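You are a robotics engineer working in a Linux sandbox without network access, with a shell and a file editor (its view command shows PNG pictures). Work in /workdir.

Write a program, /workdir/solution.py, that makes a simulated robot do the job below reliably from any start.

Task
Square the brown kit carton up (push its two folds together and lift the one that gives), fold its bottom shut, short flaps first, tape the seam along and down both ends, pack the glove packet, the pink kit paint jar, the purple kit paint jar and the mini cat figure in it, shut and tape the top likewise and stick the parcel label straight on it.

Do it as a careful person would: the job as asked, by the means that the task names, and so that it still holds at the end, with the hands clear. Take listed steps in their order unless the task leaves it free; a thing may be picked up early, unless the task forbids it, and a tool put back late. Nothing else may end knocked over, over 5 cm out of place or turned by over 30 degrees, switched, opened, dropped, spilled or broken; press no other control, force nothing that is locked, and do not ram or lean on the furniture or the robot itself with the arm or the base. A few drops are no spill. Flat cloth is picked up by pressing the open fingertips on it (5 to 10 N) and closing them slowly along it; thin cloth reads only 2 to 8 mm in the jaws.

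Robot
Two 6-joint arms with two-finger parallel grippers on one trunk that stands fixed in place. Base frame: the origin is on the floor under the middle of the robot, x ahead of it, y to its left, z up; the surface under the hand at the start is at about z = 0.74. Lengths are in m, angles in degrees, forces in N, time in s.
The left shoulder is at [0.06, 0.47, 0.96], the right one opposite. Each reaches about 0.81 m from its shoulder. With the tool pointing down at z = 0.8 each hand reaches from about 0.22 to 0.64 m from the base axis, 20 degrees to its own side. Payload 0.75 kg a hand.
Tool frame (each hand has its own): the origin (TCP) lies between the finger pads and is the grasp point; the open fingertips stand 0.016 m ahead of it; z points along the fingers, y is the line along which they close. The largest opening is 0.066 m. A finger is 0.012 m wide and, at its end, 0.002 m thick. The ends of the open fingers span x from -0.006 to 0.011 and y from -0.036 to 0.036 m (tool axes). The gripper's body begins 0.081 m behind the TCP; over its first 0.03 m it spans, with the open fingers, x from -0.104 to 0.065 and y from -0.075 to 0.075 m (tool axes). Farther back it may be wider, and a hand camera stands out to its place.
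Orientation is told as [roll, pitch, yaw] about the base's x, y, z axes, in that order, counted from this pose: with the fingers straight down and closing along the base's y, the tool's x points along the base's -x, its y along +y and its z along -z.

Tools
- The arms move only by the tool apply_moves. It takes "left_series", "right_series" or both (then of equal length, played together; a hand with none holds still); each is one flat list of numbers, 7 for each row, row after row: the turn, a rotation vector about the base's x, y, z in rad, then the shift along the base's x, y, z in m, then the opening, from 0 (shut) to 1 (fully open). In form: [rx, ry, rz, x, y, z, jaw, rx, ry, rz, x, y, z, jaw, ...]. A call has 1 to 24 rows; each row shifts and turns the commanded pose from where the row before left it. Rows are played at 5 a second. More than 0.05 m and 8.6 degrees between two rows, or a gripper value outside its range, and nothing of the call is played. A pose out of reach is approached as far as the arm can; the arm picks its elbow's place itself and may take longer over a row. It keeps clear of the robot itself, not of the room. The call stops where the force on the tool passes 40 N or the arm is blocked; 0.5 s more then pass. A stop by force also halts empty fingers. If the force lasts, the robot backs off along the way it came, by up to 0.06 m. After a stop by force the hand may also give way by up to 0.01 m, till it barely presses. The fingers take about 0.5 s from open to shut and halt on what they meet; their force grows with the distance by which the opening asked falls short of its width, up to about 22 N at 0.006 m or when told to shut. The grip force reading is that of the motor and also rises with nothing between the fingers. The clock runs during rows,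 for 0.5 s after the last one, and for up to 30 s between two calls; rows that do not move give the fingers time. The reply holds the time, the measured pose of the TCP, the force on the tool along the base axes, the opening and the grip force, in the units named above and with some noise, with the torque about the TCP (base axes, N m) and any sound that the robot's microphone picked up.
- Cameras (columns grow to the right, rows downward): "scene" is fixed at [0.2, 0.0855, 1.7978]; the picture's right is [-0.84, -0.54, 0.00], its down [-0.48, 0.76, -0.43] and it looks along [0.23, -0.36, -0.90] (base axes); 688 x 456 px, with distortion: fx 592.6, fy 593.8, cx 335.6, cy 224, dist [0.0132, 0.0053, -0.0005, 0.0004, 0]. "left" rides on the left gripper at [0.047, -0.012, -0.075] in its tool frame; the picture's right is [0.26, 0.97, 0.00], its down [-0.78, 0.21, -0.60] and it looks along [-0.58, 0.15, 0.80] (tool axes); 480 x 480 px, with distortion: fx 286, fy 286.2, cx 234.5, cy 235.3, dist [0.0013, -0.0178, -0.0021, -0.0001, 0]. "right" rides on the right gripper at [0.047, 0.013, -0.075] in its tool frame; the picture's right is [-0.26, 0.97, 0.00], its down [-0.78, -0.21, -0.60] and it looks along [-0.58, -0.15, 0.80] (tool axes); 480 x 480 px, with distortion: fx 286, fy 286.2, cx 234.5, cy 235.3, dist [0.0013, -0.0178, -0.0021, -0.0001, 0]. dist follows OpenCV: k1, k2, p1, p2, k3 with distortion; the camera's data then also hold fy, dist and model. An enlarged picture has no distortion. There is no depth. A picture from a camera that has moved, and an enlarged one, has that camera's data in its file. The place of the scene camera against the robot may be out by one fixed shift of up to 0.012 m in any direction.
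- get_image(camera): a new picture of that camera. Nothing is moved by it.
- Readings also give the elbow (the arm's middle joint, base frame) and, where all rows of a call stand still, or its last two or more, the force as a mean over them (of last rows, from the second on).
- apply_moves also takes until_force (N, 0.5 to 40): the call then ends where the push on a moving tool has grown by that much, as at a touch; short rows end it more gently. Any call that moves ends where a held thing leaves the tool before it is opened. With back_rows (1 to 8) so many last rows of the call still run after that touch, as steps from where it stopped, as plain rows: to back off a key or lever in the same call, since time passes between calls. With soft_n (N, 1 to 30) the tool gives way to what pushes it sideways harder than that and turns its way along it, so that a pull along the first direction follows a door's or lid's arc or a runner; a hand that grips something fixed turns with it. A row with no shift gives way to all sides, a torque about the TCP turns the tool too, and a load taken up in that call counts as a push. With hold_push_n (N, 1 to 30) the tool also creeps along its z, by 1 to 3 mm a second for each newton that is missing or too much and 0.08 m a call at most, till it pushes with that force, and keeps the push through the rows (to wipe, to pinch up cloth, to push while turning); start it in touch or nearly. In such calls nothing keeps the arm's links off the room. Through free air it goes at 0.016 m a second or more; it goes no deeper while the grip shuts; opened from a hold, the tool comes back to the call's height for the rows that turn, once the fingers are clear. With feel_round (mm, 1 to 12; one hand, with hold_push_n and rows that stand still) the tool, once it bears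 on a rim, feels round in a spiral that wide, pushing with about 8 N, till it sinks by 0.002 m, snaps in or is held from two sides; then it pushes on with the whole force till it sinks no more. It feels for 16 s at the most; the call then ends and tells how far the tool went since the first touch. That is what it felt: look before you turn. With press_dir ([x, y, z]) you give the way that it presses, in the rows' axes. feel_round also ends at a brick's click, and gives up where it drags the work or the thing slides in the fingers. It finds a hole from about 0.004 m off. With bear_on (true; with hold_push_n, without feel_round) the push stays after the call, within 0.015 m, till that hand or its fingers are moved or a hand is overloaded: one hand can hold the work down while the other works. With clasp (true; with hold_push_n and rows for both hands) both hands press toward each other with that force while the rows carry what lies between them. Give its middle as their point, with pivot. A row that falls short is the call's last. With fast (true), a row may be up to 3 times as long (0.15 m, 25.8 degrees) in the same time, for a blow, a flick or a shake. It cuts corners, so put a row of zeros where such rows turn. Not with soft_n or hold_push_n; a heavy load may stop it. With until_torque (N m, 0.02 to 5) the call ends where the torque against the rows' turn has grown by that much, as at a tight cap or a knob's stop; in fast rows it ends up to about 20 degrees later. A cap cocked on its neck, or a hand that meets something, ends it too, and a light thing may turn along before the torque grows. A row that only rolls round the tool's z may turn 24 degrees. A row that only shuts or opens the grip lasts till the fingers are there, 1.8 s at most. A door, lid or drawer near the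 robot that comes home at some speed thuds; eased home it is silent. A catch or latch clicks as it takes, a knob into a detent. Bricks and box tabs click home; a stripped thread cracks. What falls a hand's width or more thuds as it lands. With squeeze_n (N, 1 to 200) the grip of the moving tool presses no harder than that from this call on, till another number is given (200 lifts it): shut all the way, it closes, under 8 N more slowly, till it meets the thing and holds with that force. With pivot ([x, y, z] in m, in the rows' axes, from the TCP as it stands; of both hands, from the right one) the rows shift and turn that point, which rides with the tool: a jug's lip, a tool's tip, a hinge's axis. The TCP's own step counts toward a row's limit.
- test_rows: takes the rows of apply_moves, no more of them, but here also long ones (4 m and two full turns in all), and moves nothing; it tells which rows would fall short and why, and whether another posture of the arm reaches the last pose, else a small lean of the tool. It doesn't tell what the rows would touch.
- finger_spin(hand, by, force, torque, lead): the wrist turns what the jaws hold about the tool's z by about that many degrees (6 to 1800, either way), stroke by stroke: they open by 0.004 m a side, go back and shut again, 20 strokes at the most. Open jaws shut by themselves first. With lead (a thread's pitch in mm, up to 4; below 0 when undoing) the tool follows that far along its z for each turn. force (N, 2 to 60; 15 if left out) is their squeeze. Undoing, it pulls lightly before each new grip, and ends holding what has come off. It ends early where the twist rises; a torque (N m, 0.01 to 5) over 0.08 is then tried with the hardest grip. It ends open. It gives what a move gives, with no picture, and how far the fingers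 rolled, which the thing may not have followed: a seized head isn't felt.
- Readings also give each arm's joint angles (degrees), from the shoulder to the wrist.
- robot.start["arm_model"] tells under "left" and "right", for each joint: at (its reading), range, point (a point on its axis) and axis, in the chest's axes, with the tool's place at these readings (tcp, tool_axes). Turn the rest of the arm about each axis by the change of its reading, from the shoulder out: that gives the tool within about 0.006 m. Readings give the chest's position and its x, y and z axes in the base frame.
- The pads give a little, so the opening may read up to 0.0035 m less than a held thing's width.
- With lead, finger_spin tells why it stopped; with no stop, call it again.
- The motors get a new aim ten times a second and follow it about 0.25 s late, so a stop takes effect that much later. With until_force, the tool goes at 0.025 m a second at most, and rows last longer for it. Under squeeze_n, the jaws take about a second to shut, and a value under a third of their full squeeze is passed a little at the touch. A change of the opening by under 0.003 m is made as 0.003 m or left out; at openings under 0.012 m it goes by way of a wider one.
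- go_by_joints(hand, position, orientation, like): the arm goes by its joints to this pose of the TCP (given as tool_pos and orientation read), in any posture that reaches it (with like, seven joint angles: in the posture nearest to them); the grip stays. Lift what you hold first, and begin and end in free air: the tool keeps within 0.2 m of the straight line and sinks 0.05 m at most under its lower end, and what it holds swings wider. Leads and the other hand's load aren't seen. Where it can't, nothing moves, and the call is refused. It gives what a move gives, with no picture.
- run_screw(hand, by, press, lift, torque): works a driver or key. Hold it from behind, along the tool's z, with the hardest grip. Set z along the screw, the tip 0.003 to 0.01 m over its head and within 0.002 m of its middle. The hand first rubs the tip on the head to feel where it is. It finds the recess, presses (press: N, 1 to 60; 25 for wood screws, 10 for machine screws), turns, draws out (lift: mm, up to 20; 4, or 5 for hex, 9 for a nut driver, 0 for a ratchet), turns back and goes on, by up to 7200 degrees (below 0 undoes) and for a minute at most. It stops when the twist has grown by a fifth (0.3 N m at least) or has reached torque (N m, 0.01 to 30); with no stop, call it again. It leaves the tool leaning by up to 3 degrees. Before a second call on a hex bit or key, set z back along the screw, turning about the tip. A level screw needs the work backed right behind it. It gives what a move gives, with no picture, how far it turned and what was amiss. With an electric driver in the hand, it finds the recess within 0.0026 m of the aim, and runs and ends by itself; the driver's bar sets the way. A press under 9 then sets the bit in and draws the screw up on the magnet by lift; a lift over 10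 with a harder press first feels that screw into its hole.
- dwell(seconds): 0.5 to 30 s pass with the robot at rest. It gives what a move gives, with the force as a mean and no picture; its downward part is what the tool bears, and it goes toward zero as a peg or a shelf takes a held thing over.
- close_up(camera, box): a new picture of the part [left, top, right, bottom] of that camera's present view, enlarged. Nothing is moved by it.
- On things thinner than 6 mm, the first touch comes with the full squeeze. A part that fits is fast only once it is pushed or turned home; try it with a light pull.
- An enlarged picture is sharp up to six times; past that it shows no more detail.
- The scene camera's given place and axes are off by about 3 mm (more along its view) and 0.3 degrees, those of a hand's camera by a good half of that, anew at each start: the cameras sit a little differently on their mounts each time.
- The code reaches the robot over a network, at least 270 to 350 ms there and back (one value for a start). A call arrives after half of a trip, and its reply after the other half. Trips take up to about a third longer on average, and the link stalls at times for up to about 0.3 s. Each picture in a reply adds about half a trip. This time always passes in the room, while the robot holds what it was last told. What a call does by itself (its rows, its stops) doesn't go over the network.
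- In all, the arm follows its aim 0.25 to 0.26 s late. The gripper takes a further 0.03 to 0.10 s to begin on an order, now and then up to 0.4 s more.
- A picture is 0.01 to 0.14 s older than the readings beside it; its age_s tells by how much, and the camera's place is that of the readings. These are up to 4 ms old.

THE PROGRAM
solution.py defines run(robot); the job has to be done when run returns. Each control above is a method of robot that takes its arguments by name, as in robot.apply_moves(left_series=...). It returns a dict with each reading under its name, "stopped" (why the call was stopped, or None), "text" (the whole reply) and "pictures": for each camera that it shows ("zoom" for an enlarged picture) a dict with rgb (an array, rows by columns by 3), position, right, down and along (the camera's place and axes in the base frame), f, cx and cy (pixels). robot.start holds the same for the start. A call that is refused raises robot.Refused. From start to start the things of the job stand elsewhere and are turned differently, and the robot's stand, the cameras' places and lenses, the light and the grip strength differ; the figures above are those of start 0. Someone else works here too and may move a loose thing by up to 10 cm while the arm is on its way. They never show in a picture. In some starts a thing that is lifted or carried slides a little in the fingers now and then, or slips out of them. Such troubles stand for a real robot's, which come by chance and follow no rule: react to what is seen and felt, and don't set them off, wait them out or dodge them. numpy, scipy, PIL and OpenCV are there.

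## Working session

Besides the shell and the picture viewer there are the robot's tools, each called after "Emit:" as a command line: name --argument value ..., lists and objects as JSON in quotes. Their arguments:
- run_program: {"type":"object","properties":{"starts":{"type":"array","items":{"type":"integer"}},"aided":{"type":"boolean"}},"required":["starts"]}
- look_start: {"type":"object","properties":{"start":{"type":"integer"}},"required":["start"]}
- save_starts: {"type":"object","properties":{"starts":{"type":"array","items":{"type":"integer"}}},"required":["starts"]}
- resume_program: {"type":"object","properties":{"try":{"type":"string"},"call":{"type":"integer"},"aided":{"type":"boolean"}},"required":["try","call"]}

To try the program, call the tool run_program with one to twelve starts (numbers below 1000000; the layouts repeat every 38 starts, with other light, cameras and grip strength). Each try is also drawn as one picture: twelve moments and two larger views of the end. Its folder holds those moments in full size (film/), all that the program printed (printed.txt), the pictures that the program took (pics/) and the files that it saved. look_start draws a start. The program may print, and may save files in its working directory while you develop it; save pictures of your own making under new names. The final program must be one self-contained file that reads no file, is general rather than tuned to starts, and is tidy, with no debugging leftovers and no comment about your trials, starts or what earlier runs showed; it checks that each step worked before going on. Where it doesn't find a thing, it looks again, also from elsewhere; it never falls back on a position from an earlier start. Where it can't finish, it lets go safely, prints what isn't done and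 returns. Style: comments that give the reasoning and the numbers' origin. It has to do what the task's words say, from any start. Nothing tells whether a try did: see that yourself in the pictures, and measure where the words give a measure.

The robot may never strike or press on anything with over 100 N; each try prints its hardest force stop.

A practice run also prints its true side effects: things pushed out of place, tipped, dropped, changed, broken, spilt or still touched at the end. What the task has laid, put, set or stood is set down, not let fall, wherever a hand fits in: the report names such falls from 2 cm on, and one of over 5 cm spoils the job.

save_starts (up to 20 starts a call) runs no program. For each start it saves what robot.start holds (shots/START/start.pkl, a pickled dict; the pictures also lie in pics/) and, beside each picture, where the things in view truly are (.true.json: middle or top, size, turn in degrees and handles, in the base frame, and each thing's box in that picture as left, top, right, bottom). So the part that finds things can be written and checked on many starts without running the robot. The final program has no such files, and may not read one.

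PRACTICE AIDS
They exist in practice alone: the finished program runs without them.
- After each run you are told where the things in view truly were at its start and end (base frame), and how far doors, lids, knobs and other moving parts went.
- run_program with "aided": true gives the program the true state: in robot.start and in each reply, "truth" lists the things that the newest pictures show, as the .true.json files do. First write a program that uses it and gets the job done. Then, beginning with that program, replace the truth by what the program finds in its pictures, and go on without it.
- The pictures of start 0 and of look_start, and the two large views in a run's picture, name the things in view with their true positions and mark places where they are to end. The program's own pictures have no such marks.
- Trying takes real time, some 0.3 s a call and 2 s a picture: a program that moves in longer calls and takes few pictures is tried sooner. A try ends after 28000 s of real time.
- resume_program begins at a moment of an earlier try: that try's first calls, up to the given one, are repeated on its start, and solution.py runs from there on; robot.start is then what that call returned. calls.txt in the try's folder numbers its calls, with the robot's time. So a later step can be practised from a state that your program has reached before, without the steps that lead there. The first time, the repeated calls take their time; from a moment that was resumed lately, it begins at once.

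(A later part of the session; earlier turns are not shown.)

```bash
cd /workdir; cat src/d_carton.py src/e_eyes.py
```

```text
# ---------------------------------------------------------------- the carton
# Sizes between the creases, which lie on the inner faces of the board.

LENGTH, WIDTH, HEIGHT, FLAP, BOARD = 0.22, 0.15, 0.102, 0.076, 0.0035
SIDES = {'near': (X, LENGTH, WIDTH), 'far': (-X, LENGTH, WIDTH), 'left': (-Y, WIDTH, LENGTH), 'right': (Y, WIDTH, LENGTH)}

# The rim's height when the carton stands on its unfolded top flaps, and on its shut bottom.
UPSIDE_DOWN, UPRIGHT = TABLE + 0.177, TABLE + HEIGHT + BOARD

# The flat carton's frame lies on the table in the middle of the fold that gives way last, with x
# toward the other fold and y toward the top flaps. Its outline was fitted to close-ups.
FLAT_LENGTH, FLAT_HALF, FLAT_TOP = LENGTH + WIDTH, 0.1265, 0.0122
FLAT = [('brown', 0.5, rectangle(0.02, FLAT_LENGTH - 0.02, -0.105, 0.105, 0.01, 0.02)),
        ('brown', 0.5, border(0.002, FLAT_LENGTH - 0.002, -0.125, 0.125, 0.01, -0.012, 0.006)),
        ('brown', -0.6, border(0.002, FLAT_LENGTH - 0.002, -0.125, 0.125, 0.01, 0.012, 0.006))]


def flat_edges():
    """The edges of the four uppermost flaps; those on the short wall slope up to the slot."""
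    edges = []
    for sign in (-1, 1):
        for x0, x1, half, z0, z1 in ((0.0033, WIDTH - 0.0033, 0.123, 0.007, FLAT_TOP),
                                     (WIDTH + 0.0033, FLAT_LENGTH - 0.0033, FLAT_HALF, FLAT_TOP, FLAT_TOP)):
            corners = [vec(x, sign * y, z) for x, y, z in ((x1, 0.057, z1), (x1, half, z1), (x0, half, z0), (x0, 0.057, z0))]
            corners = corners[::sign]
            edges += zip(corners, corners[1:])
    return edge_points(edges)


class Tube:
    """The carton as it lies in the flat one's frame, with its short walls raised by an angle."""

    names = 'under', 'upper', 'lifted', 'following'

    def __init__(self, frame, angle=2.0):
        self.frame, self.angle = frame, angle

    def on_wall(self, angle, radius, along):
        """A point on the outside of the short wall that is lifted."""
        return at(self.frame, vec(LENGTH, along, BOARD) + rot(Y, -angle) @ vec(radius, 0, -BOARD))

    def as_box(self):
        """The same carton with its bottom flaps, which point toward -y, taken as the upper ones."""
        middle = vec(LENGTH / 2, FLAP - FLAT_HALF, BOARD) + rot(Y, -self.angle)[:, 0] * WIDTH / 2
        return Box(self.frame @ pose(middle, np.column_stack([-X, -Z, -Y])), 90 - self.angle)

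    def parts(self, without=()):
        """The walls, each with its flaps, as boxes."""
        raised, foot = rot(Y, -self.angle), BOARD * Z
        walls = ((foot, np.eye(3), LENGTH, -1), (foot + WIDTH * raised[:, 0], np.eye(3), LENGTH, 1),
                 (foot + LENGTH * X, raised, WIDTH, -1), (foot, raised, WIDTH, 1))
        return [(self.frame @ pose(start + R @ vec(span / 2, 0, out * BOARD / 2), R), (span, 2 * FLAT_HALF, BOARD))
                for name, (start, R, span, out) in zip(self.names, walls) if name not in without]


class Box:
    """The carton as it stands. Its frame lies in the middle between the creases of the long
    upper flaps; x runs along the seam, from the far end to the near one, and z is up."""

    def __init__(self, frame, skew=0.0):
        self.frame, self.skew = frame, skew  # skew: by how much the short walls are turned off square
        self.flaps = dict.fromkeys(SIDES, 0.0)  # 0 is upright, 90 is shut

    def hinge(self, name, angle):
        """A flap's frame: x along its crease, y out of its outer face, z to its free edge."""
        out, span, _ = SIDES[name]
        slanted = rot(Z, -self.skew) @ out
        # The short flaps are creased one board lower, so that the long ones lie on them.
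        middle, out = (out * span / 2 - Z * BOARD, slanted) if span == LENGTH else (slanted * span / 2, out)
        along = np.cross(out, Z)
        return self.frame @ pose(middle, rot(along, angle) @ np.column_stack([along, out, Z]))

    def on_flap(self, name, angle, radius, along=0.0, off=0.0):
        return at(self.hinge(name, angle), (along, BOARD + off, radius))

    def parts(self, without=()):
        """The walls and flaps as boxes, for the check of room."""
        boxes = []
        for name, (_, _, breadth) in SIDES.items():
            crease = self.hinge(name, 0)
            height = (crease[2, 3] if self.frame[2, 2] > 0.9 else UPSIDE_DOWN) - TABLE
            boxes.append((crease @ pose((0, BOARD / 2, -height / 2)), (breadth, BOARD, height)))
            if name not in without:
                middle = pose((0, BOARD / 2, FLAP / 2))
                boxes.append((self.hinge(name, self.flaps[name]) @ middle, (breadth - 2 * BOARD, BOARD, FLAP)))
        return boxes


# ---------------------------------------------------------------- finding things

PACKET, PINK, PURPLE, CAT = 'glove packet', 'pink jar', 'purple jar', 'cat figure'
FEEDER, GUN, LEAFLET = 'label feeder', 'tape gun', 'leaflet'
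SIZES = {PACKET: (0.09, 0.048, 0.026), PINK: (0.048, 0.048, 0.05), PURPLE: (0.048, 0.048, 0.05), CAT: (0.048, 0.031, 0.077),
         FEEDER: (0.12, 0.145, 0.077), GUN: (0.31, 0.13, 0.06), LEAFLET: (0.1, 0.43, 0.29)}
# Where these boxes lie in their things' frames, if not at the origin. The leaflet leans back.
MIDDLES = {FEEDER: pose((0, 0.014, -0.0375)), GUN: pose((-0.035, -0.009, 0)), LEAFLET: pose((0.087, 0, 0.125), rot(Y, 15))}
JAR = [(1, ring(0, 0.0158, 0.025)), (-0.8, ring(0.0162, 0.022, 0.025))]
# For each thing: the height of its frame, the turns to try, and its pattern, measured in close-ups.
# The feeder's frame is that of the label, which juts out toward -y. The gun's is its roll's,
# and the leaflet's is in the middle of its foot.
LOOKS = {
    PINK: (0.025, [0], [('pink', *patch) for patch in JAR]),
    PURPLE: (0.025, [0], [('purple', *patch) for patch in JAR]),
    PACKET: (0.013, range(0, 360, 10), [('blue', 0.8, border(-0.045, 0.045, 0, 0.024, 0.013, -0.004, 0.002)),
                                        ('blue', -0.6, border(-0.045, 0.045, -0.024, 0, 0.013, -0.004, 0.002)),
                                        ('light', 0.5, border(-0.045, 0.045, -0.024, 0, 0.013, -0.004, 0.002)),
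                                        ('light', -0.5, border(-0.045, 0.045, -0.024, 0, 0.013, 0.004, 0.002))]),
    FEEDER: (0.075, range(0, 360, 6), [('light', 1, border(-0.038, 0.038, -0.057, 0.057, 0, -0.005, 0.0025)),
                                       ('light', -0.7, border(-0.038, 0.038, -0.057, 0.057, 0, 0.005, 0.0025)),
                                       ('light', -0.3, rectangle(-0.055, 0.055, 0.06, 0.08, 0, 0.005))]),
    GUN: (0.029, range(0, 360, 5), [('red', 0.4, ring(0.026, 0.037, 0.025, 0.003)), ('orange', 0.3, ring(0.039, 0.05, 0.025, 0.003)),
                                    ('red', 0.4, rectangle(-0.185, -0.07, -0.034, -0.015, 0)),
                                    ('red', -0.2, rectangle(-0.185, -0.07, -0.054, -0.036, 0)),
                                    ('red', -0.2, rectangle(-0.185, -0.07, -0.013, 0.005, 0))]),
    LEAFLET: (0, range(-20, 21, 2), [('white', 1, rectangle(0.002, 0.014, -0.21, 0.21, 0.003, 0.006)),
                                     ('white', -1, rectangle(-0.014, -0.002, -0.21, 0.21, 0, 0.006))])}
# The cat is as grey as the table and shows only by its shape, here in mm: head, body, muzzle,
# ears, arms and legs.
CAT_PARTS = np.array([[(0, 1.5, 19), (17.5, 14.7, 12.5)], [(0, 2.5, -9), (13.5, 12.5, 18.5)], [(0, -11, 14), (6, 5, 5)]]
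                     + [[(sign * x, 1.5, z), half] for sign in (-1, 1) for x, z, half in (
                         (12.5, 34, (6, 3, 9)), (18.5, -10.5, (6, 5, 10)), (8, -27, (5, 9, 11.5)))]) / 1000
# The scores from which a match is believed, about midway between true and false ones.
SURE = {PINK: 0.5, PURPLE: 0.5, PACKET: 0.33, FEEDER: 0.4, GUN: 0.33, CAT: 0.28, LEAFLET: 0.2}
# Each hand looks from these places (x, y, height) at these spots on the table, with its wrist
# rolled by so much. They differ in all the joints, so that each joint's error shows.
SURVEY = {'left': [((0.27, 0.27, 1.10), (0.42, 0.28), 0), ((0.36, 0.27, 1.09), (0.54, 0.14), 60),
                   ((0.45, 0.17, 1.04), (0.47, -0.12), 60), ((0.42, 0.07, 1.08), (0.52, -0.12), 120),
                   ((0.30, 0.03, 1.02), (0.42, -0.22), -120), ((0.26, 0.12, 1.08), (0.42, -0.04), 0)],
          'right': [((0.30, -0.52, 1.09), (0.47, -0.60), 0), ((0.44, -0.46, 1.06), (0.46, -0.62), 120),
                    ((0.47, -0.42, 1.05), (0.45, -0.20), 60), ((0.42, -0.14, 1.07), (0.52, 0.0), -120),
                    ((0.29, -0.12, 1.05), (0.45, -0.25), 120), ((0.27, -0.33, 1.10), (0.44, -0.22), 0)]}


def box_points(size):
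    x, y, z = np.asarray(size) / 2
    return solid((-z, -x, x, -y, y), (z, -x, x, -y, y), 0.012)


def standing(x, y, z, yaw):
    return pose((x, y, z), rot(Z, yaw))


class Eyes(Body):
    def __init__(self, robot):
        super().__init__(robot)
        self.box = None
        self.places = {}  # the frames of the loose things on the table
        self.confirmed = self.front = self.left_edge = None
        self.overhead = View(robot.start['pictures']['scene'])
        self.overhead_fix = np.eye(4)
        self.mounts = {side: inv(arm.read_pose) @ camera_pose(robot.start['pictures'][side])
                       for side, arm in self.arms.items()}
        self.mount_fix = dict.fromkeys(HANDS, np.eye(4))
        self.homes = {side: self.choose_home(side) for side in HANDS}

    def choose_home(self, side):
        """Where the scene camera looks over an arm, that arm waits turned outward."""
        work = np.array(list(product(np.arange(0.26, 0.6, 0.05), np.arange(-0.28, 0.06, 0.05), (TABLE, 0.98))))
        sight = cKDTree(np.linspace(work, self.overhead.T[:3, 3], 50).reshape(-1, 3))

        def clear(T):
            return min(sight.query(at(T, hand_points(side, OPENING)))[0].min(),
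                       sight.query(link_points(side, ik(side, T)))[0].min() - LINK_RADIUS, 0.025)

        turns = (0, 25, 50, 75, 100) if side == 'left' else (0, -25, -50, -75)
        return max((turned(HOME[side], Z, turn, SHOULDER[side]) for turn in turns), key=clear)

    def things(self, without=()):
        return [(frame @ MIDDLES.get(name, np.eye(4)), SIZES[name]) for name, frame in self.places.items() if name not in without]

    def around(self, without=()):
        """The things on the table and the carton as boxes, less the named things and flaps."""
        return self.things(without) + (self.box.parts(without) if self.box else [])

    def aim_camera(self, side, eye, target, roll):
        """The tool's pose for a look at the target, which is kept above the fingers in the picture."""
        along = unit(np.subtract(target, eye))
        outward = unit((np.asarray(eye) - SHOULDER[side]) * vec(1, 1, 0))
        right = unit(np.cross(rot(along, roll) @ (outward + Z), along))
        axes = rot(right, -16) @ np.column_stack([right, np.cross(along, right), along])
        return pose(eye, axes) @ inv(self.mounts[side])

    def view(self, picture, side=None):
        """A picture with its camera's corrected pose, and with the robot masked out."""
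        view = View(picture)
        if side:
            q = ik(side, view.given @ inv(self.mounts[side]))
            view.side, view.q = side, self.arms[side].q if q is None else q
        self.place_camera(view)
        for arm in self.arms.values():
            if arm.side == side:
                for finger in finger_points(arm.width):
                    view.hide(at(arm.true_pose(view.q), finger), 8)
            else:
                view.hide_balls(at(arm.tcp, hand_points(arm.side, arm.width)[::3]), 0.016)
                view.hide_balls(np.vstack([link_points(arm.side, arm.q + arm.zero), SHOULDER[arm.side] - 0.06 * Z]), 0.055)
        view.balance()
        return view

    def place_camera(self, view):
        side = view.side
        view.T = (self.arms[side].true_pose(view.q) @ self.mounts[side] @ self.mount_fix[side] if side
                  else self.overhead_fix @ view.given)

    def look(self, camera):
        return self.view(self.call('get_image', camera=camera)['pictures'][camera], camera if camera in HANDS else None)

    def look_down(self, middle, radius):
        """An enlarged part of the scene camera's picture."""
        half = self.overhead.K[0, 0] * radius / norm(middle - self.overhead.T[:3, 3]) * vec(1.3, 1)
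        corners = np.clip(self.overhead.pixels(middle) + [-half, half], 0, np.subtract(self.overhead.free.shape[::-1], 1))
        return self.view(self.call('close_up', camera='scene', box=corners.astype(int).ravel().tolist())['pictures']['zoom'])

    def go_home(self, *sides):
        for side in sides:
            if norm(self.arms[side].goal - self.homes[side]) > 0.001:
                self.travel(side, self.homes[side], self.around())
            if self.arms[side].lost:
                self.jump(side, self.arms[side].aim)

    def look_round(self, side, stations):
        """Views from those of these stations that the hand has room for."""
        views = []
        for eye, target, roll in stations:
            T = self.aim_camera(side, eye, (*target, TABLE), roll)
            if self.rate(side, [[T]], self.around(), OPENING)[0] > 0.012:
                self.travel(side, T, self.around(), OPENING)
                views.append(self.look(side))
        self.go_home(side)
        return views

    def look_everywhere(self):
        views = [self.look('scene'), self.look_down(vec(0.45, -0.23, TABLE), 0.25), self.look_down(vec(0.45, 0.17, 0.77), 0.22)]
        return views + [view for side in HANDS for view in self.look_round(side, SURVEY[side])]

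    def find_edges(self, views):
        """The table's front and left edges: where the plan of it gets darker along its whole length."""
        light, points = plan(views, 'light', TABLE), grid(TABLE)
        xs, ys = points[:, 0, 0], points[0, :, 1]
        rise = np.median((np.roll(light, -1, 0) - np.roll(light, 1, 0))[:, (ys > -0.7) & (ys < 0.3)], 1)
        fall = np.median((np.roll(light, 1, 1) - np.roll(light, -1, 1))[(xs > 0.35) & (xs < 0.7)], 0)
        self.front = xs[np.argmax(rise * (xs > 0.16) * (xs < 0.33))]
        self.left_edge = ys[np.argmax(fall * (ys > 0.3) * (ys < 0.56))]

    def match(self, name, views, near=vec(0.45, 0, 0), radius=1.0, decoys=()):
        """The score and the frame of a thing's best match within that distance from a point."""
        points = grid(TABLE + 0.03)
        away = lambda point: np.linalg.norm((points - point)[..., :2], axis=-1)
        x, y = points[..., 0], points[..., 1]
        allowed = (away(near) < radius) & (x > self.front + 0.02) & (y < self.left_edge - 0.015)
        allowed &= x > 0.58 if name == LEAFLET else x < 0.7
        for decoy in decoys:
            allowed &= away(decoy) > 0.03
        if name != CAT:
            height, yaws, pattern = LOOKS[name]
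            score = lambda T: likeness(views, pattern, T)[0]
            frame = refine(score, search(views, pattern, TABLE + height, yaws, allowed), 3 * (len(yaws) > 1))
            return score(frame), frame
        # Drawing the cat is slow, so it is only tried where something grey stands up from the table.
        for T, size in self.around([CAT]):
            allowed &= (np.abs(at(inv(T), points)) - np.divide(size, 2))[..., :2].max(-1) > 0.008
        relief = (np.prod([plan(views, 'relief', TABLE + z) for z in (0.03, 0.045, 0.06)], 0) ** (1 / 3) + 1e-6) * allowed
        peaks = np.argwhere((relief == ndimage.maximum_filter(relief, 9)) & allowed)
        spots = [(points[i, j], relief[i, j] / relief.max()) for i, j in peaks] if radius > 0.03 else [(near, 1)]
        matches = [(0, pose(near))]
        for spot, share in sorted(spots, key=lambda spot: -spot[1])[:4]:
            score, frame = match_figure(views, CAT_PARTS, vec(*spot[:2], TABLE + SIZES[CAT][2] / 2), range(0, 360, 15), 0.02)
            matches.append((score * (1 + share) / 2, frame))
        return max(matches, key=lambda match: match[0])

    def survey(self):
        """Finds everything, and with it the errors of the arms and cameras."""
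        for side in HANDS + HANDS:  # one hand may be in the other's way at first
            if norm(self.arms[side].goal[:3, 3] - self.homes[side][:3, 3]) > 0.001:
                self.jump(side, ik(side, self.homes[side]))
        for _ in range(3):
            views = self.look_everywhere()
            # Only the scene camera is well placed as yet, so its wide picture counts four times.
            flat = search(views[:1] * 3 + views, FLAT, TABLE, range(-150, -29, 5), grid(0)[..., 0] < 0.66)
            if self.calibrate(views[1:], flat):
                break
        else:
            raise Trouble('the flat carton is not to be seen')
        self.place_camera(views[0])
        self.find_edges(views)
        for name in (LEAFLET, FEEDER, GUN, PINK, PURPLE, PACKET, CAT):
            score, self.places[name] = self.match(name, views)
            if score < SURE[name]:
                self.find_again(name)

    def look_closer(self, name, near):
        side = min(HANDS, key=lambda side: norm(near - SHOULDER[side]))
        back = unit((SHOULDER[side] - near) * vec(1, 1, 0))
        far = max(0.07, norm(near - SHOULDER[side]) - 0.58)
        eyes = [(near + out * rot(Z, aside) @ back, aside) for out in (far, far + 0.09) for aside in (-45, 45)]
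        views = [self.look_down(near, 0.15)] + self.look_round(side, [((*eye[:2], 1.05), near[:2], roll) for eye, roll in eyes])
        return self.match(name, views, near, 0.14)

    def find_again(self, name):
        """Looks for a thing from several sides near its last place, and then all over the table."""
        self.go_home(*HANDS)
        matches, views = [self.look_closer(name, self.places[name][:3, 3])], []
        while matches[-1][0] < SURE[name] and len(matches) < 4:
            views = views or self.look_everywhere()
            guess = self.match(name, views, decoys=[frame[:3, 3] for _, frame in matches])[1]
            matches.append(self.look_closer(name, guess[:3, 3]))
        score, self.places[name] = max(matches, key=lambda match: match[0])
        if score < 0.6 * SURE[name]:
            raise Trouble(f'the {name} is not to be seen')

    def check_place(self, side, name):
        """Looks at a thing from the hand just over it, or else the scene camera. Gives the move from its supposed place to its true
        one, or None if the hand had to go and look for it."""
        old = self.places[name]
        score, frame = self.match(name, [self.look(side) if side else self.look_down(old[:3, 3], 0.13)], old[:3, 3], 0.02)
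        if score >= SURE[name]:
            self.places[name] = slid(old, (*(frame - old)[:2, 3], wrap(heading(frame[:3, 0]) - heading(old[:3, 0]), 180)))
        elif old is not self.confirmed:
            self.find_again(name)
            if norm((self.places[name] - old)[:2, 3]) < 0.01:  # it is there, but shows badly from above
                self.confirmed = self.places[name]
            return None
        return self.places[name] @ inv(old)

    def calibrate(self, views, first):
        """Fits the errors of the arms and cameras, so that all views agree on the flat carton's
        edges. The spreads are those that the robot's description gives, in degrees and mm."""
        arm_spread = [0.7, 0.4, 0.4, 2.5, 1.5, 2.5] + [3] * 3 + [0.15] * 3 + [1.5] * 3 + [0.2] * 3
        spread = vec(30, 30, 10, *[8] * 3, *[0.3] * 3, *arm_spread * 2)
        edges, self.box = flat_edges(), Tube(first)

        def adopt(p):
            self.box.frame = slid(first, p[:3] * (0.001, 0.001, 1))
            self.overhead_fix = nudge(p[3:9], self.overhead.given[:3, 3])
            for (side, arm), (zero, base, mount) in zip(self.arms.items(), p[9:].reshape(2, 3, 6)):
                arm.zero, arm.base, self.mount_fix[side] = zero, nudge(base, SHOULDER[side]), nudge(mount)
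            for view in views:
                self.place_camera(view)

        def misses(p):
            adopt(p)
            points = at(self.box.frame, edges[:, 0])
            return [((view.pixels(points[found]) - pixels[found]) * normals[found]).sum(1)
                    for view, (found, pixels, normals) in zip(views, steps)]

        def costs(p):
            # Edges that were mistaken for others weigh little; neighbours share their errors.
            miss, scale = np.concatenate(misses(p)), reach / 5
            return np.r_[np.sign(miss) * scale * np.sqrt(np.log1p((miss / scale) ** 2)) / 2, p / spread]

        p = np.zeros(len(spread))
        images = [tint(view, 'brown') * np.exp(np.minimum(view.colours[..., 0], 0)) for view in views]
        for reach in (40, 25, 12, 5, 3):
            adopt(p)
            steps = [find_steps(view, image, at(self.box.frame, edges), reach, 0.15) for view, image in zip(views, images)]
            p = least_squares(costs, p, x_scale=spread, max_nfev=6).x
        good = [(view.side, (np.abs(miss) < 1).sum()) for view, miss in zip(views, misses(p))]
        return all(sum(count for other, count in good if other == side) > 100 for side in HANDS)
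```

```bash
cd /workdir; cat src/g_fold.py src/h_pack.py
```

```text
# ---------------------------------------------------------------- folding
# A crease springs back by up to 58 degrees. A short flap therefore stays shut only if it has
# been pressed far into the carton; the long ones can't be, and are held until they are taped.

LONG = {'left': 'left', 'right': 'right'}  # which hand takes which flap
SHORT = {'left': 'near', 'right': 'far'}
PINCH = 0.044  # how far from its crease a flap is held
# Spots on the top at which the carton is slid: in the corners, where two walls bear, or near the
# edges of long flaps that stand half open.
CORNER_SPOTS, EDGE_SPOTS = ([vec(sx * x, sy * y, BOARD) for sx in (1, -1) for sy in (1, -1)] for x, y in ((0.095, 0.06), (0.097, 0.03)))
LEFT_REACH = 0.61  # from the left shoulder, with the fingertip pointing down


class Folder(Watcher):
    def insist(self, step, done, fault, tries=3, **swings):
        """Does a step until the carton is seen to be as wanted. If the step breaks off, the hands
        let go, and it begins anew from what is then seen."""
        for _ in range(tries):
            if done():
                return
            try:
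                step()
            except Trouble as trouble:
                self.report(f'Trying again, as {trouble}.')
                self.withdraw()
            self.find_box(**swings)
        if not done():
            raise Trouble(fault)

    def report(self, text):
        print(text)

    def withdraw(self):
        """Frees the empty hands from the carton, and puts the gun back."""
        for side, arm in self.arms.items():
            if not len(arm.load) and norm(arm.goal - self.homes[side]) > 0.001:
                self.let_go(side)

    def pinch(self, side, name, later=(), leans=(0, 12, -12, 24, -24, 34, -34, 44, -44), beside=None):
        """Takes a flap from above, in a way that allows the carton these later poses."""
        hinge = self.box.hinge(name, self.box.flaps[name])

        def path(lean, tilt, sign):
            T = hinge @ pose((0, BOARD / 2, PINCH), rot(X, -tilt)) @ fingers(0 * X, tan(lean) * X - Z, sign * Y)
            return [shifted(T, 0.05 * hinge[:3, 2]), T] + [K @ inv(self.box.frame) @ T for K in self.way_through(later)]

        # The carton moves with the hand, so only the first two poses have to keep clear of it.
        reached = lambda way: self.rate(side, [path(*way)], self.things(), beside=[self.homes[OTHER[side]]])[0] > 0.004
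        groups = [filter(reached, product(leans, [tilt], (1, -1))) for tilt in (0, 12)]
        way = self.prefer(side, lambda *way: path(*way)[:2], groups, self.around([name]), 0.04, beside)
        above, T = path(*way)[:2]
        self.travel(side, above, self.around(), 0.04)
        self.settle(side)
        self.move({side: T}, speed=0.08)
        self.grip(side, 0, rest=2, squeeze_n=200)
        self.box.frame = shifted(self.box.frame, -PINCH * sin(way[1]) * hinge[:3, 1] * (1, 1, 0))  # tilted pads tilt the flap
        self.check_pinch(side)

    def check_pinch(self, side):
        if not 0.0015 < self.arms[side].width < 0.007:
            raise Trouble(f'the {side} hand does not hold the flap')

    def let_go(self, *sides):
        self.play({}, jaws=dict.fromkeys(sides, 0.04), rest=1)
        self.back_off(*sides, by=0.055)

    def way_through(self, stations):
        return [between(A, B, k / 3) for A, B in zip([self.box.frame, *stations], stations) for k in range(1, 4)]

    def drag(self, sides, stations):
        """Slides the carton through these poses by the flaps that are pinched."""
        frames = self.way_through(stations)
        holds = {side: inv(self.box.frame) @ self.arms[side].goal for side in sides}
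        self.move({side: [K @ hold for K in frames] for side, hold in holds.items()}, speed=0.07, turn=25)
        self.box.frame = frames[-1]
        for side in sides:
            self.check_pinch(side)

    def slide(self, spots, goal, rise=0.0):
        """Slides the carton to the goal under fingertips that press on these spots of its top, which
        may stand higher by rise. Only their ends grip well, so they lean by 18 degrees at the most."""
        frames = [between(self.box.frame, goal, k / 6) for k in range(7)]
        middle, rise, paths = at(frames[3], np.mean(list(spots.values()), 0)), rise + 0.03, {}
        for side, spot in spots.items():
            tips = np.array([at(K, spot) for K in frames])
            outward = unit((tips[3] - SHOULDER[side]) * (1, 1, 0))
            path = lambda lean, turn, rise=0: [fingers(tip + rise * Z, outward * sin(lean) - Z * cos(lean), rot(Z, turn) @ X) for tip in tips]
            # The hand is widest toward its -x, which is kept away from the other hand.
            ways = [way for way in product((0, 10, 18), range(0, 360, 30)) if path(*way)[0][:3, 0] @ (middle - tips[3]) > -1e-6]
            beside = [shifted(T, rise * Z) for T in paths['left'][2:5]] if paths else [self.homes[OTHER[side]]]
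            paths[side] = path(*self.best(side, lambda *way: path(*way, rise)[::3], ways, self.things(), 0, beside))
        for side, path in paths.items():
            self.travel(side, shifted(path[0], rise * Z), self.around(), 0)
        self.settle(*spots)
        self.move({side: shifted(path[0], 0.006 * Z) for side, path in paths.items()}, speed=0.08)
        self.lower(spots, 4.5, 0.03)
        paths = {side: [shifted(T, Z * (self.arms[side].goal - path[0])[2, 3]) for T in path[1:]] for side, path in paths.items()}
        self.move(paths, speed=0.05, turn=20)
        # The arms trail their aim, and the pads give by 3 mm.
        beyond = {side: 0.003 * unit((path[-1] - path[-2])[:3, 3] + 1e-9) - self.arms[side].lag * vec(1, 1, 0) for side, path in paths.items()}
        self.move({side: shifted(path[-1], beyond[side]) for side, path in paths.items()}, speed=0.05)
        self.move({side: shifted(path[-1], (0.015 + rise) * Z) for side, path in paths.items()}, speed=0.08)
        self.box.frame = goal

    def slide_box(self, goal):
        """Slides the standing carton to the goal, but turns it only as far as the left hand can follow."""
        start, turn = self.box.frame, np.degrees(norm(turn_between(self.box.frame, goal)))
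        spots, rise = (CORNER_SPOTS, 0) if min(self.box.flaps[name] for name in LONG) > 75 else (EDGE_SPOTS, 0.04)

        def leg(spot, share):
            end = pose(goal[:3, 3], between(start, goal, share)[:3, :3])
            reach = max(norm((at(between(start, end, k / 3), spot) - SHOULDER['left'])[:2]) for k in range(4))
            return share * turn - 5000 * max(reach - LEFT_REACH, 0) - 10 * reach, spot, end

        shares = np.linspace(0, min(100 / (turn + 1e-9), 1), 21)
        _, spot, end = max((leg(spot, share) for spot in spots for share in shares), key=lambda leg: leg[0])
        self.slide({'left': spot, 'right': spot * (-1, -1, 1)}, end, rise)

    def off_place(self, goal):
        """How far the carton's corners are from where they should be."""
        corners = CORNERS * (LENGTH, WIDTH, 0)
        return np.linalg.norm(at(self.box.frame, corners) - at(goal, corners), axis=1).max()

    def place_box(self, *stations, within=0.025):
        """With an upright short flap in either hand the carton follows exactly, also when it is
        full. Once they are folded, one hand takes it by a long flap, and after that it is slid."""
        def step():
            if max(self.box.flaps[name] for name in LONG) > 30:
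                return self.slide_box(stations[-1])
            hands = SHORT if max(self.box.flaps[name] for name in SHORT.values()) < 30 else {'right': 'right'}
            if 'left' not in hands and self.box.flaps['right'] < -30:  # the right hand can't get outside that
                hands = {'left': 'left'}
            way = stations if self.off_place(stations[-1]) > 0.08 else stations[-1:]
            for side, name in hands.items():
                self.pinch(side, name, way)
            self.drag(hands, way)
            self.let_go(*hands)

        self.insist(step, lambda: self.off_place(stations[-1]) < within, 'the carton cannot be brought to its place', 7)

    def plan_stroke(self, side, name, angles, radius, leans, along=0 * X, inside=False, leeway=0.0, beside=None, upright=False):
        """The poses in which shut fingers turn a flap through these angles, after one that is clear of it.

        A fingertip doesn't slide on the board, so it follows the arc of one point of the flap.
        leans gives how far the finger leans outward at the first and at the last angle."""
        axes, out = self.box.frame[:3, :3], SIDES[name][0]

        def poses(more, aside, turn, over, some=angles[::3] + angles[-1:]):
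            path = []
            for angle in some:
                share = np.clip((angle - angles[0]) / (angles[-1] - angles[0]) * 1.4 - 0.4, 0, 1)
                lean = leans[0] + more + share * (leans[1] - leans[0] - more)
                # A flap that hangs outward meets the finger's flank, 25 degrees off its axis, with its edge.
                off = -BOARD if inside else (FLAP - radius) * tan(max(25 - lean - angle, 0))
                tip = self.box.on_flap(name, angle, radius, np.cross(out, Z) @ along + leeway * np.tanh(over), off)
                down = Z + out * tan(lean) + np.cross(out, Z) * tan(aside)
                path.append(fingers(tip, -axes @ down, axes @ rot(Z, turn) @ X))
            offs = [(0, -0.02, 0.035), (0, -0.02, 0)] if inside else [(0, 0.03, 0)]
            return [shifted(path[0], self.box.hinge(name, max(angles[0], 0))[:3, :3] @ off) for off in offs] + path

        options = product((0, 10), (0, 8, -8) if upright else (0, 15, -15, 30, -30, 40, -40), range(0, 360, 45), [0])
        boxes = self.around(LONG if name in LONG else [name])
        return poses(*self.best(side, poses, options, boxes, 0, beside, (0, 0 if upright else 4, 10, 0.3)), angles)

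    def bend(self, strokes, holder=None):
        for side, stroke in strokes.items():
            self.travel(side, stroke[0], self.around(), 0)
        self.settle(*strokes)
        paths = {side: stroke[1:] + stroke[-1:] for side, stroke in strokes.items()}
        self.trace({**paths, holder: [self.arms[holder].tcp] * len(stroke)} if holder else paths)

    def unbend(self, strokes, flaps, seconds=8):
        """Holds the flaps till their creases have set, and lets them spring back against the fingers."""
        self.call('dwell', seconds=seconds)
        for side, name in flaps.items():
            _, out, up = at(inv(self.box.hinge(name, 0)) @ self.arms[side].tcp, (0.003, 0, 0.016))
            angle = wrap(heading([up, -out]) + np.degrees(BOARD / np.hypot(out, up)) - 30) + 30
            self.box.flaps[name] = np.sign(angle) * (abs(angle) - 17) / 1.445  # measured on these creases
        self.move({side: stroke[:-1][-5:][::-2] for side, stroke in strokes.items()}, speed=0.08)
        self.back_off(*strokes, by=0.02)

    def fold(self, side, name, *how, **more):
        strokes = {side: self.plan_stroke(side, name, *how, **more)}
        self.bend(strokes)
        self.unbend(strokes, {side: name})

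    def fold_short(self, side, name, last, along=0 * X):
        # The finger leans outward to clear the upright flap's edge, and ends upright inside.
        first = min(self.box.flaps[name] - 5, 60)
        angles = [angle for angle in (0, 15, 30, 42, 54, 64, 72, 80, 88, 100, 115, 130, 142, last) if angle > first - 8]
        self.fold(side, name, angles, 0.046, (15, -8), along, leeway=0.03 - 0.6 * norm(along))

    def fold_long(self):
        """The carton is too light to stay put. So the left hand holds its flap while the right one
        folds its own, and that fingertip, upright, then keeps the carton down for the left hand."""
        strokes = {}
        for side, radius, lean, along in (('left', 0.055, 32, 0.03), ('right', 0.052, 10, 0.003)):
            first = self.box.flaps[side] - 2
            angles = list(np.linspace(first, 90, max(int((90 - first) / 14), 2) + 2))
            strokes[side] = self.plan_stroke(side, side, angles, radius, (25 - min(first, 0) / 3, lean), along * X,
                                             beside=strokes.get('left', [self.homes['right']])[-3:], upright=side == 'right')
        holder = 'left' if max(self.box.flaps[name] for name in LONG) < 30 else None
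        if holder:
            self.pinch('left', 'left', beside=strokes['right'])
        self.bend({'right': strokes['right']}, holder)
        self.lower(['right'], 5, 0.012)
        self.box.flaps['right'] = 90
        if holder:
            self.let_go('left')
        self.bend({'left': strokes['left']})
        # The fingers go back no farther than the flaps follow, lest they hook the edges.
        for side, seconds in (('left', 8), ('right', 0.5)):
            self.unbend({side: strokes[side][-4:]}, {side: side}, seconds)

    def splay(self):
        """The hand is wider than the carton, so the long flaps have to hang outward. Both hands
        pull against each other."""
        strokes = {}
        for side in HANDS:
            strokes[side] = self.plan_stroke(side, side, [0, -20, -40, -60, -80, -98], 0.06, (15, 20), inside=True, beside=strokes.get('left'))
        self.bend(strokes)
        self.unbend(strokes, LONG)


# ---------------------------------------------------------------- packing
# The short flaps sweep through both ends of the carton when they are pressed in. Only the flat
# packet may lie there; the jars and the cat stand in a row across the middle. The packet goes
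# in tilted by 15 degrees, which keeps the hand's rail off the short flap above it.

FLOOR = -HEIGHT - 0.0005  # in the middle; the short flaps raise it by a board at the ends
# The places are those for a packet at the near end; the row keeps 9 mm away from it.
PLACES = {
    PACKET: [pose((0.046, y, FLOOR + BOARD + 0.0195), rot(Y, -15) @ rot(Z, 90)) for y in (0.012, -0.012)],
    PINK: [pose((-0.009, 0.047, FLOOR + 0.025), rot(Z, yaw)) for yaw in (90, 70, 110)],
    PURPLE: [pose((-0.009, -0.047, FLOOR + 0.025), rot(Z, yaw)) for yaw in (90, 70, 110)],
    CAT: [pose((-0.004, 0, FLOOR + 0.0385))]}
# How far over its middle each is held, and the squeeze in N; the packet is of thin card.
HOLDS = {PACKET: (0.013, 7), PINK: (0.019, 14), PURPLE: (0.019, 14), CAT: (0.0275, 10)}
PARKED = 0.17  # the work on the carton stays to the right of this y


class Packer(Folder):
    def plan_carry(self, side, name, goals, exact):
        """The tool's poses at both ends and the goal, for the best way to bring a thing to one of
        these goals; None if there is none. Only the packet has to be gripped in one direction."""
        frame, size, boxes = self.places[name], SIZES[name], self.around([name])
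        yaws = (0, 180) if name == PACKET or name == CAT and exact else range(0, 360, 20)
        picks = [frame @ pose(R=rot(Z, yaw)) for yaw in yaws]
        puts = [goal @ pose(R=rot(Z, yaw)) for goal in goals for yaw in ((0, 180) if exact else range(0, 360, 30))]
        plans = []
        for lean in (0, 8, -8, 16, -16, 24, -24) + (34, -34, 44, -44) * (not exact):
            hold = tool((HOLDS[name][0] + 1e-4 * abs(lean)) * Z, rot(Y, lean) @ -Z, Y)
            rate = lambda frames, rise, width: self.rate(side, [[shifted(K @ hold, rise * Z), K @ hold] for K in frames], boxes, width)
            room, pick = rate(picks, 0.07, OPENING if len(yaws) > 2 else min(size[1] + 0.018, OPENING))
            if room > 0.003:
                room_there, put = rate(puts, 0.1, size[1] + 0.008)
                if room_there > 0.003:
                    goal = puts[put] @ inv(picks[pick]) @ frame
                    plans.append((min(room, room_there, 0.0095) - 1e-4 * abs(lean), picks[pick] @ hold, puts[put] @ hold, goal))
                    if min(room, room_there) >= 0.0095:
                        break
        return max(plans, key=lambda plan: plan[0])[1:] if plans else None

    def descend(self, side, T, speed=0.08):
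        """Goes straight to T from a settled pose, and tells whether nothing was in the way."""
        free = self.move({side: T}, speed=speed) and norm(self.arms[side].lag) < 0.009
        if free:
            self.settle(side, tries=2)
        return free

    def pick(self, side, name, T):
        """Takes a thing with the tool at T, as corrected by a last look, and tells whether it has it."""
        arm, size = self.arms[side], SIZES[name]
        self.travel(side, shifted(T, 0.07 * Z), self.around(), OPENING if size[1] > 0.04 else 0.056)
        self.settle(side)
        correction = self.check_place(side, name)
        if correction is None or arm.joints_for(correction @ T, 0.002) is None or arm.joints_for(shifted(correction @ T, 0.07 * Z), 0.002) is None:
            return False
        T = correction @ T
        self.move({side: shifted(T, 0.045 * Z)})
        self.settle(side)
        if self.descend(side, T):
            self.grip(side, 0, rest=3, squeeze_n=HOLDS[name][1])
            if abs(arm.width - size[1]) < 0.011 and self.shift(side, 0.07 * Z) and arm.width > 0.02:
                arm.load = at(inv(T) @ self.places.pop(name), box_points(size))
                return True
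        self.release(side, OPENING)
        return False

    def release(self, side, width):
        """The fingers open wide only when they are over the neighbours, before the hand goes up."""
        arm = self.arms[side]
        arm.load = np.zeros((0, 3))
        self.grip(side, min(arm.width + 0.011, width), rest=2)
        self.shift(side, 0.007 * Z)
        self.grip(side, width)
        self.shift(side, 0.11 * Z if arm.goal[2, 3] < 0.83 else 0.03 * Z)

    def carry(self, side, name, plan, aside=0 * X):
        """Tries to bring a thing to its goal, and tells whether it was set down there. Where
        something is in the way, it tries again that much aside."""
        arm, (pick, put, goal) = self.arms[side], plan
        if not self.pick(side, name, pick):
            return False
        above = shifted(put, (0.115 if self.boxed(goal) else 0.06) * Z)
        held = self.travel(side, above, self.around())
        if held:
            for k in range(3):
                self.settle(side)
                held = self.descend(side, shifted(put, k * aside + 0.01 * Z))
                if held or arm.width < 0.02 or k == 2:
                    break
                self.move({side: shifted(above, (k + 1) * aside)}, speed=0.08)
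            held = held and self.move({side: shifted(put, k * aside - 0.001 * Z)}, speed=0.03)
        held = held and arm.width > 0.02
        self.places[name] = standing(*(goal if held else arm.tcp)[:2, 3], TABLE + SIZES[name][2] / 2,
                                     heading(goal[:3, 0]) * (name in (PACKET, CAT)))
        self.release(side, min(max(arm.width, 0.03) + 0.02, OPENING))
        if not held:
            self.find_again(name)
        return held

    def boxed(self, frame):
        return isinstance(self.box, Box) and (np.abs(at(inv(self.box.frame), frame[:3, 3]))[:2] < (LENGTH / 2, WIDTH / 2)).all()

    def plan_parking(self, side, name):
        """A way to a spot that lies on the table and leaves a finger's room round the thing: on the
        left, or for the right hand in the middle, from where the left one takes it on."""
        xs = np.arange(0.28, 0.61, 0.012)
        xs, ys = (xs, np.arange(0.45, PARKED + 0.005, -0.012)) if side == 'left' else (xs[:9:2], np.arange(0.04, -0.09, -0.02))
        others, reach = self.around([name]), max(SIZES[name][:2]) / 2
        spots = [pose((x, y, TABLE + SIZES[name][2] / 2)) for y in ys for x in xs
                 if min(x - self.front, self.left_edge - y) > reach + 0.014
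                 and gap(vec(x, y, TABLE + 0.005)[None], others) > reach + 0.028]
        return self.plan_carry(side, name, spots[:5], False)

    def clear_table(self):
        """Parks the things to pack on the left, out of the carton's way."""
        for _ in range(16):
            names = sorted((name for name in HOLDS if self.places[name][1, 3] < PARKED), key=lambda name: -self.places[name][1, 3])
            plans = ((side, name, self.plan_parking(side, name)) for side in HANDS for name in (names if side == 'left' else names[::-1]))
            side, name, plan = next((choice for choice in plans if choice[2]), (None,) * 3)
            if not names:
                return
            if plan is None:
                break
            self.carry(side, name, plan)
            if side == 'right' or self.places[name][1, 3] < PARKED:
                self.go_home(side)
        raise Trouble('the table cannot be cleared for the carton')

    def pack(self):
        ends = [self.box.frame @ pose(R=rot(Z, turn)) for turn in (180, 0)]
        for name, places in PLACES.items():
            for _ in range(6):
                # What can't be gripped as it has to go in is first put where it can.
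                plan = (self.plan_carry('left', name, [end @ place for end in ends for place in places], True)
                        or self.plan_parking('left', name))
                if plan is None:
                    raise Trouble(f'the {name} cannot be put in')
                self.carry('left', name, plan, -0.004 * ends[0][:3, 0])
                if self.boxed(self.places[name]):
                    break
            else:
                raise Trouble(f'the {name} does not stay in the fingers')
            ends = [max(ends, key=lambda end: at(inv(end), self.places[name][:3, 3])[0])]
            del self.places[name]
```

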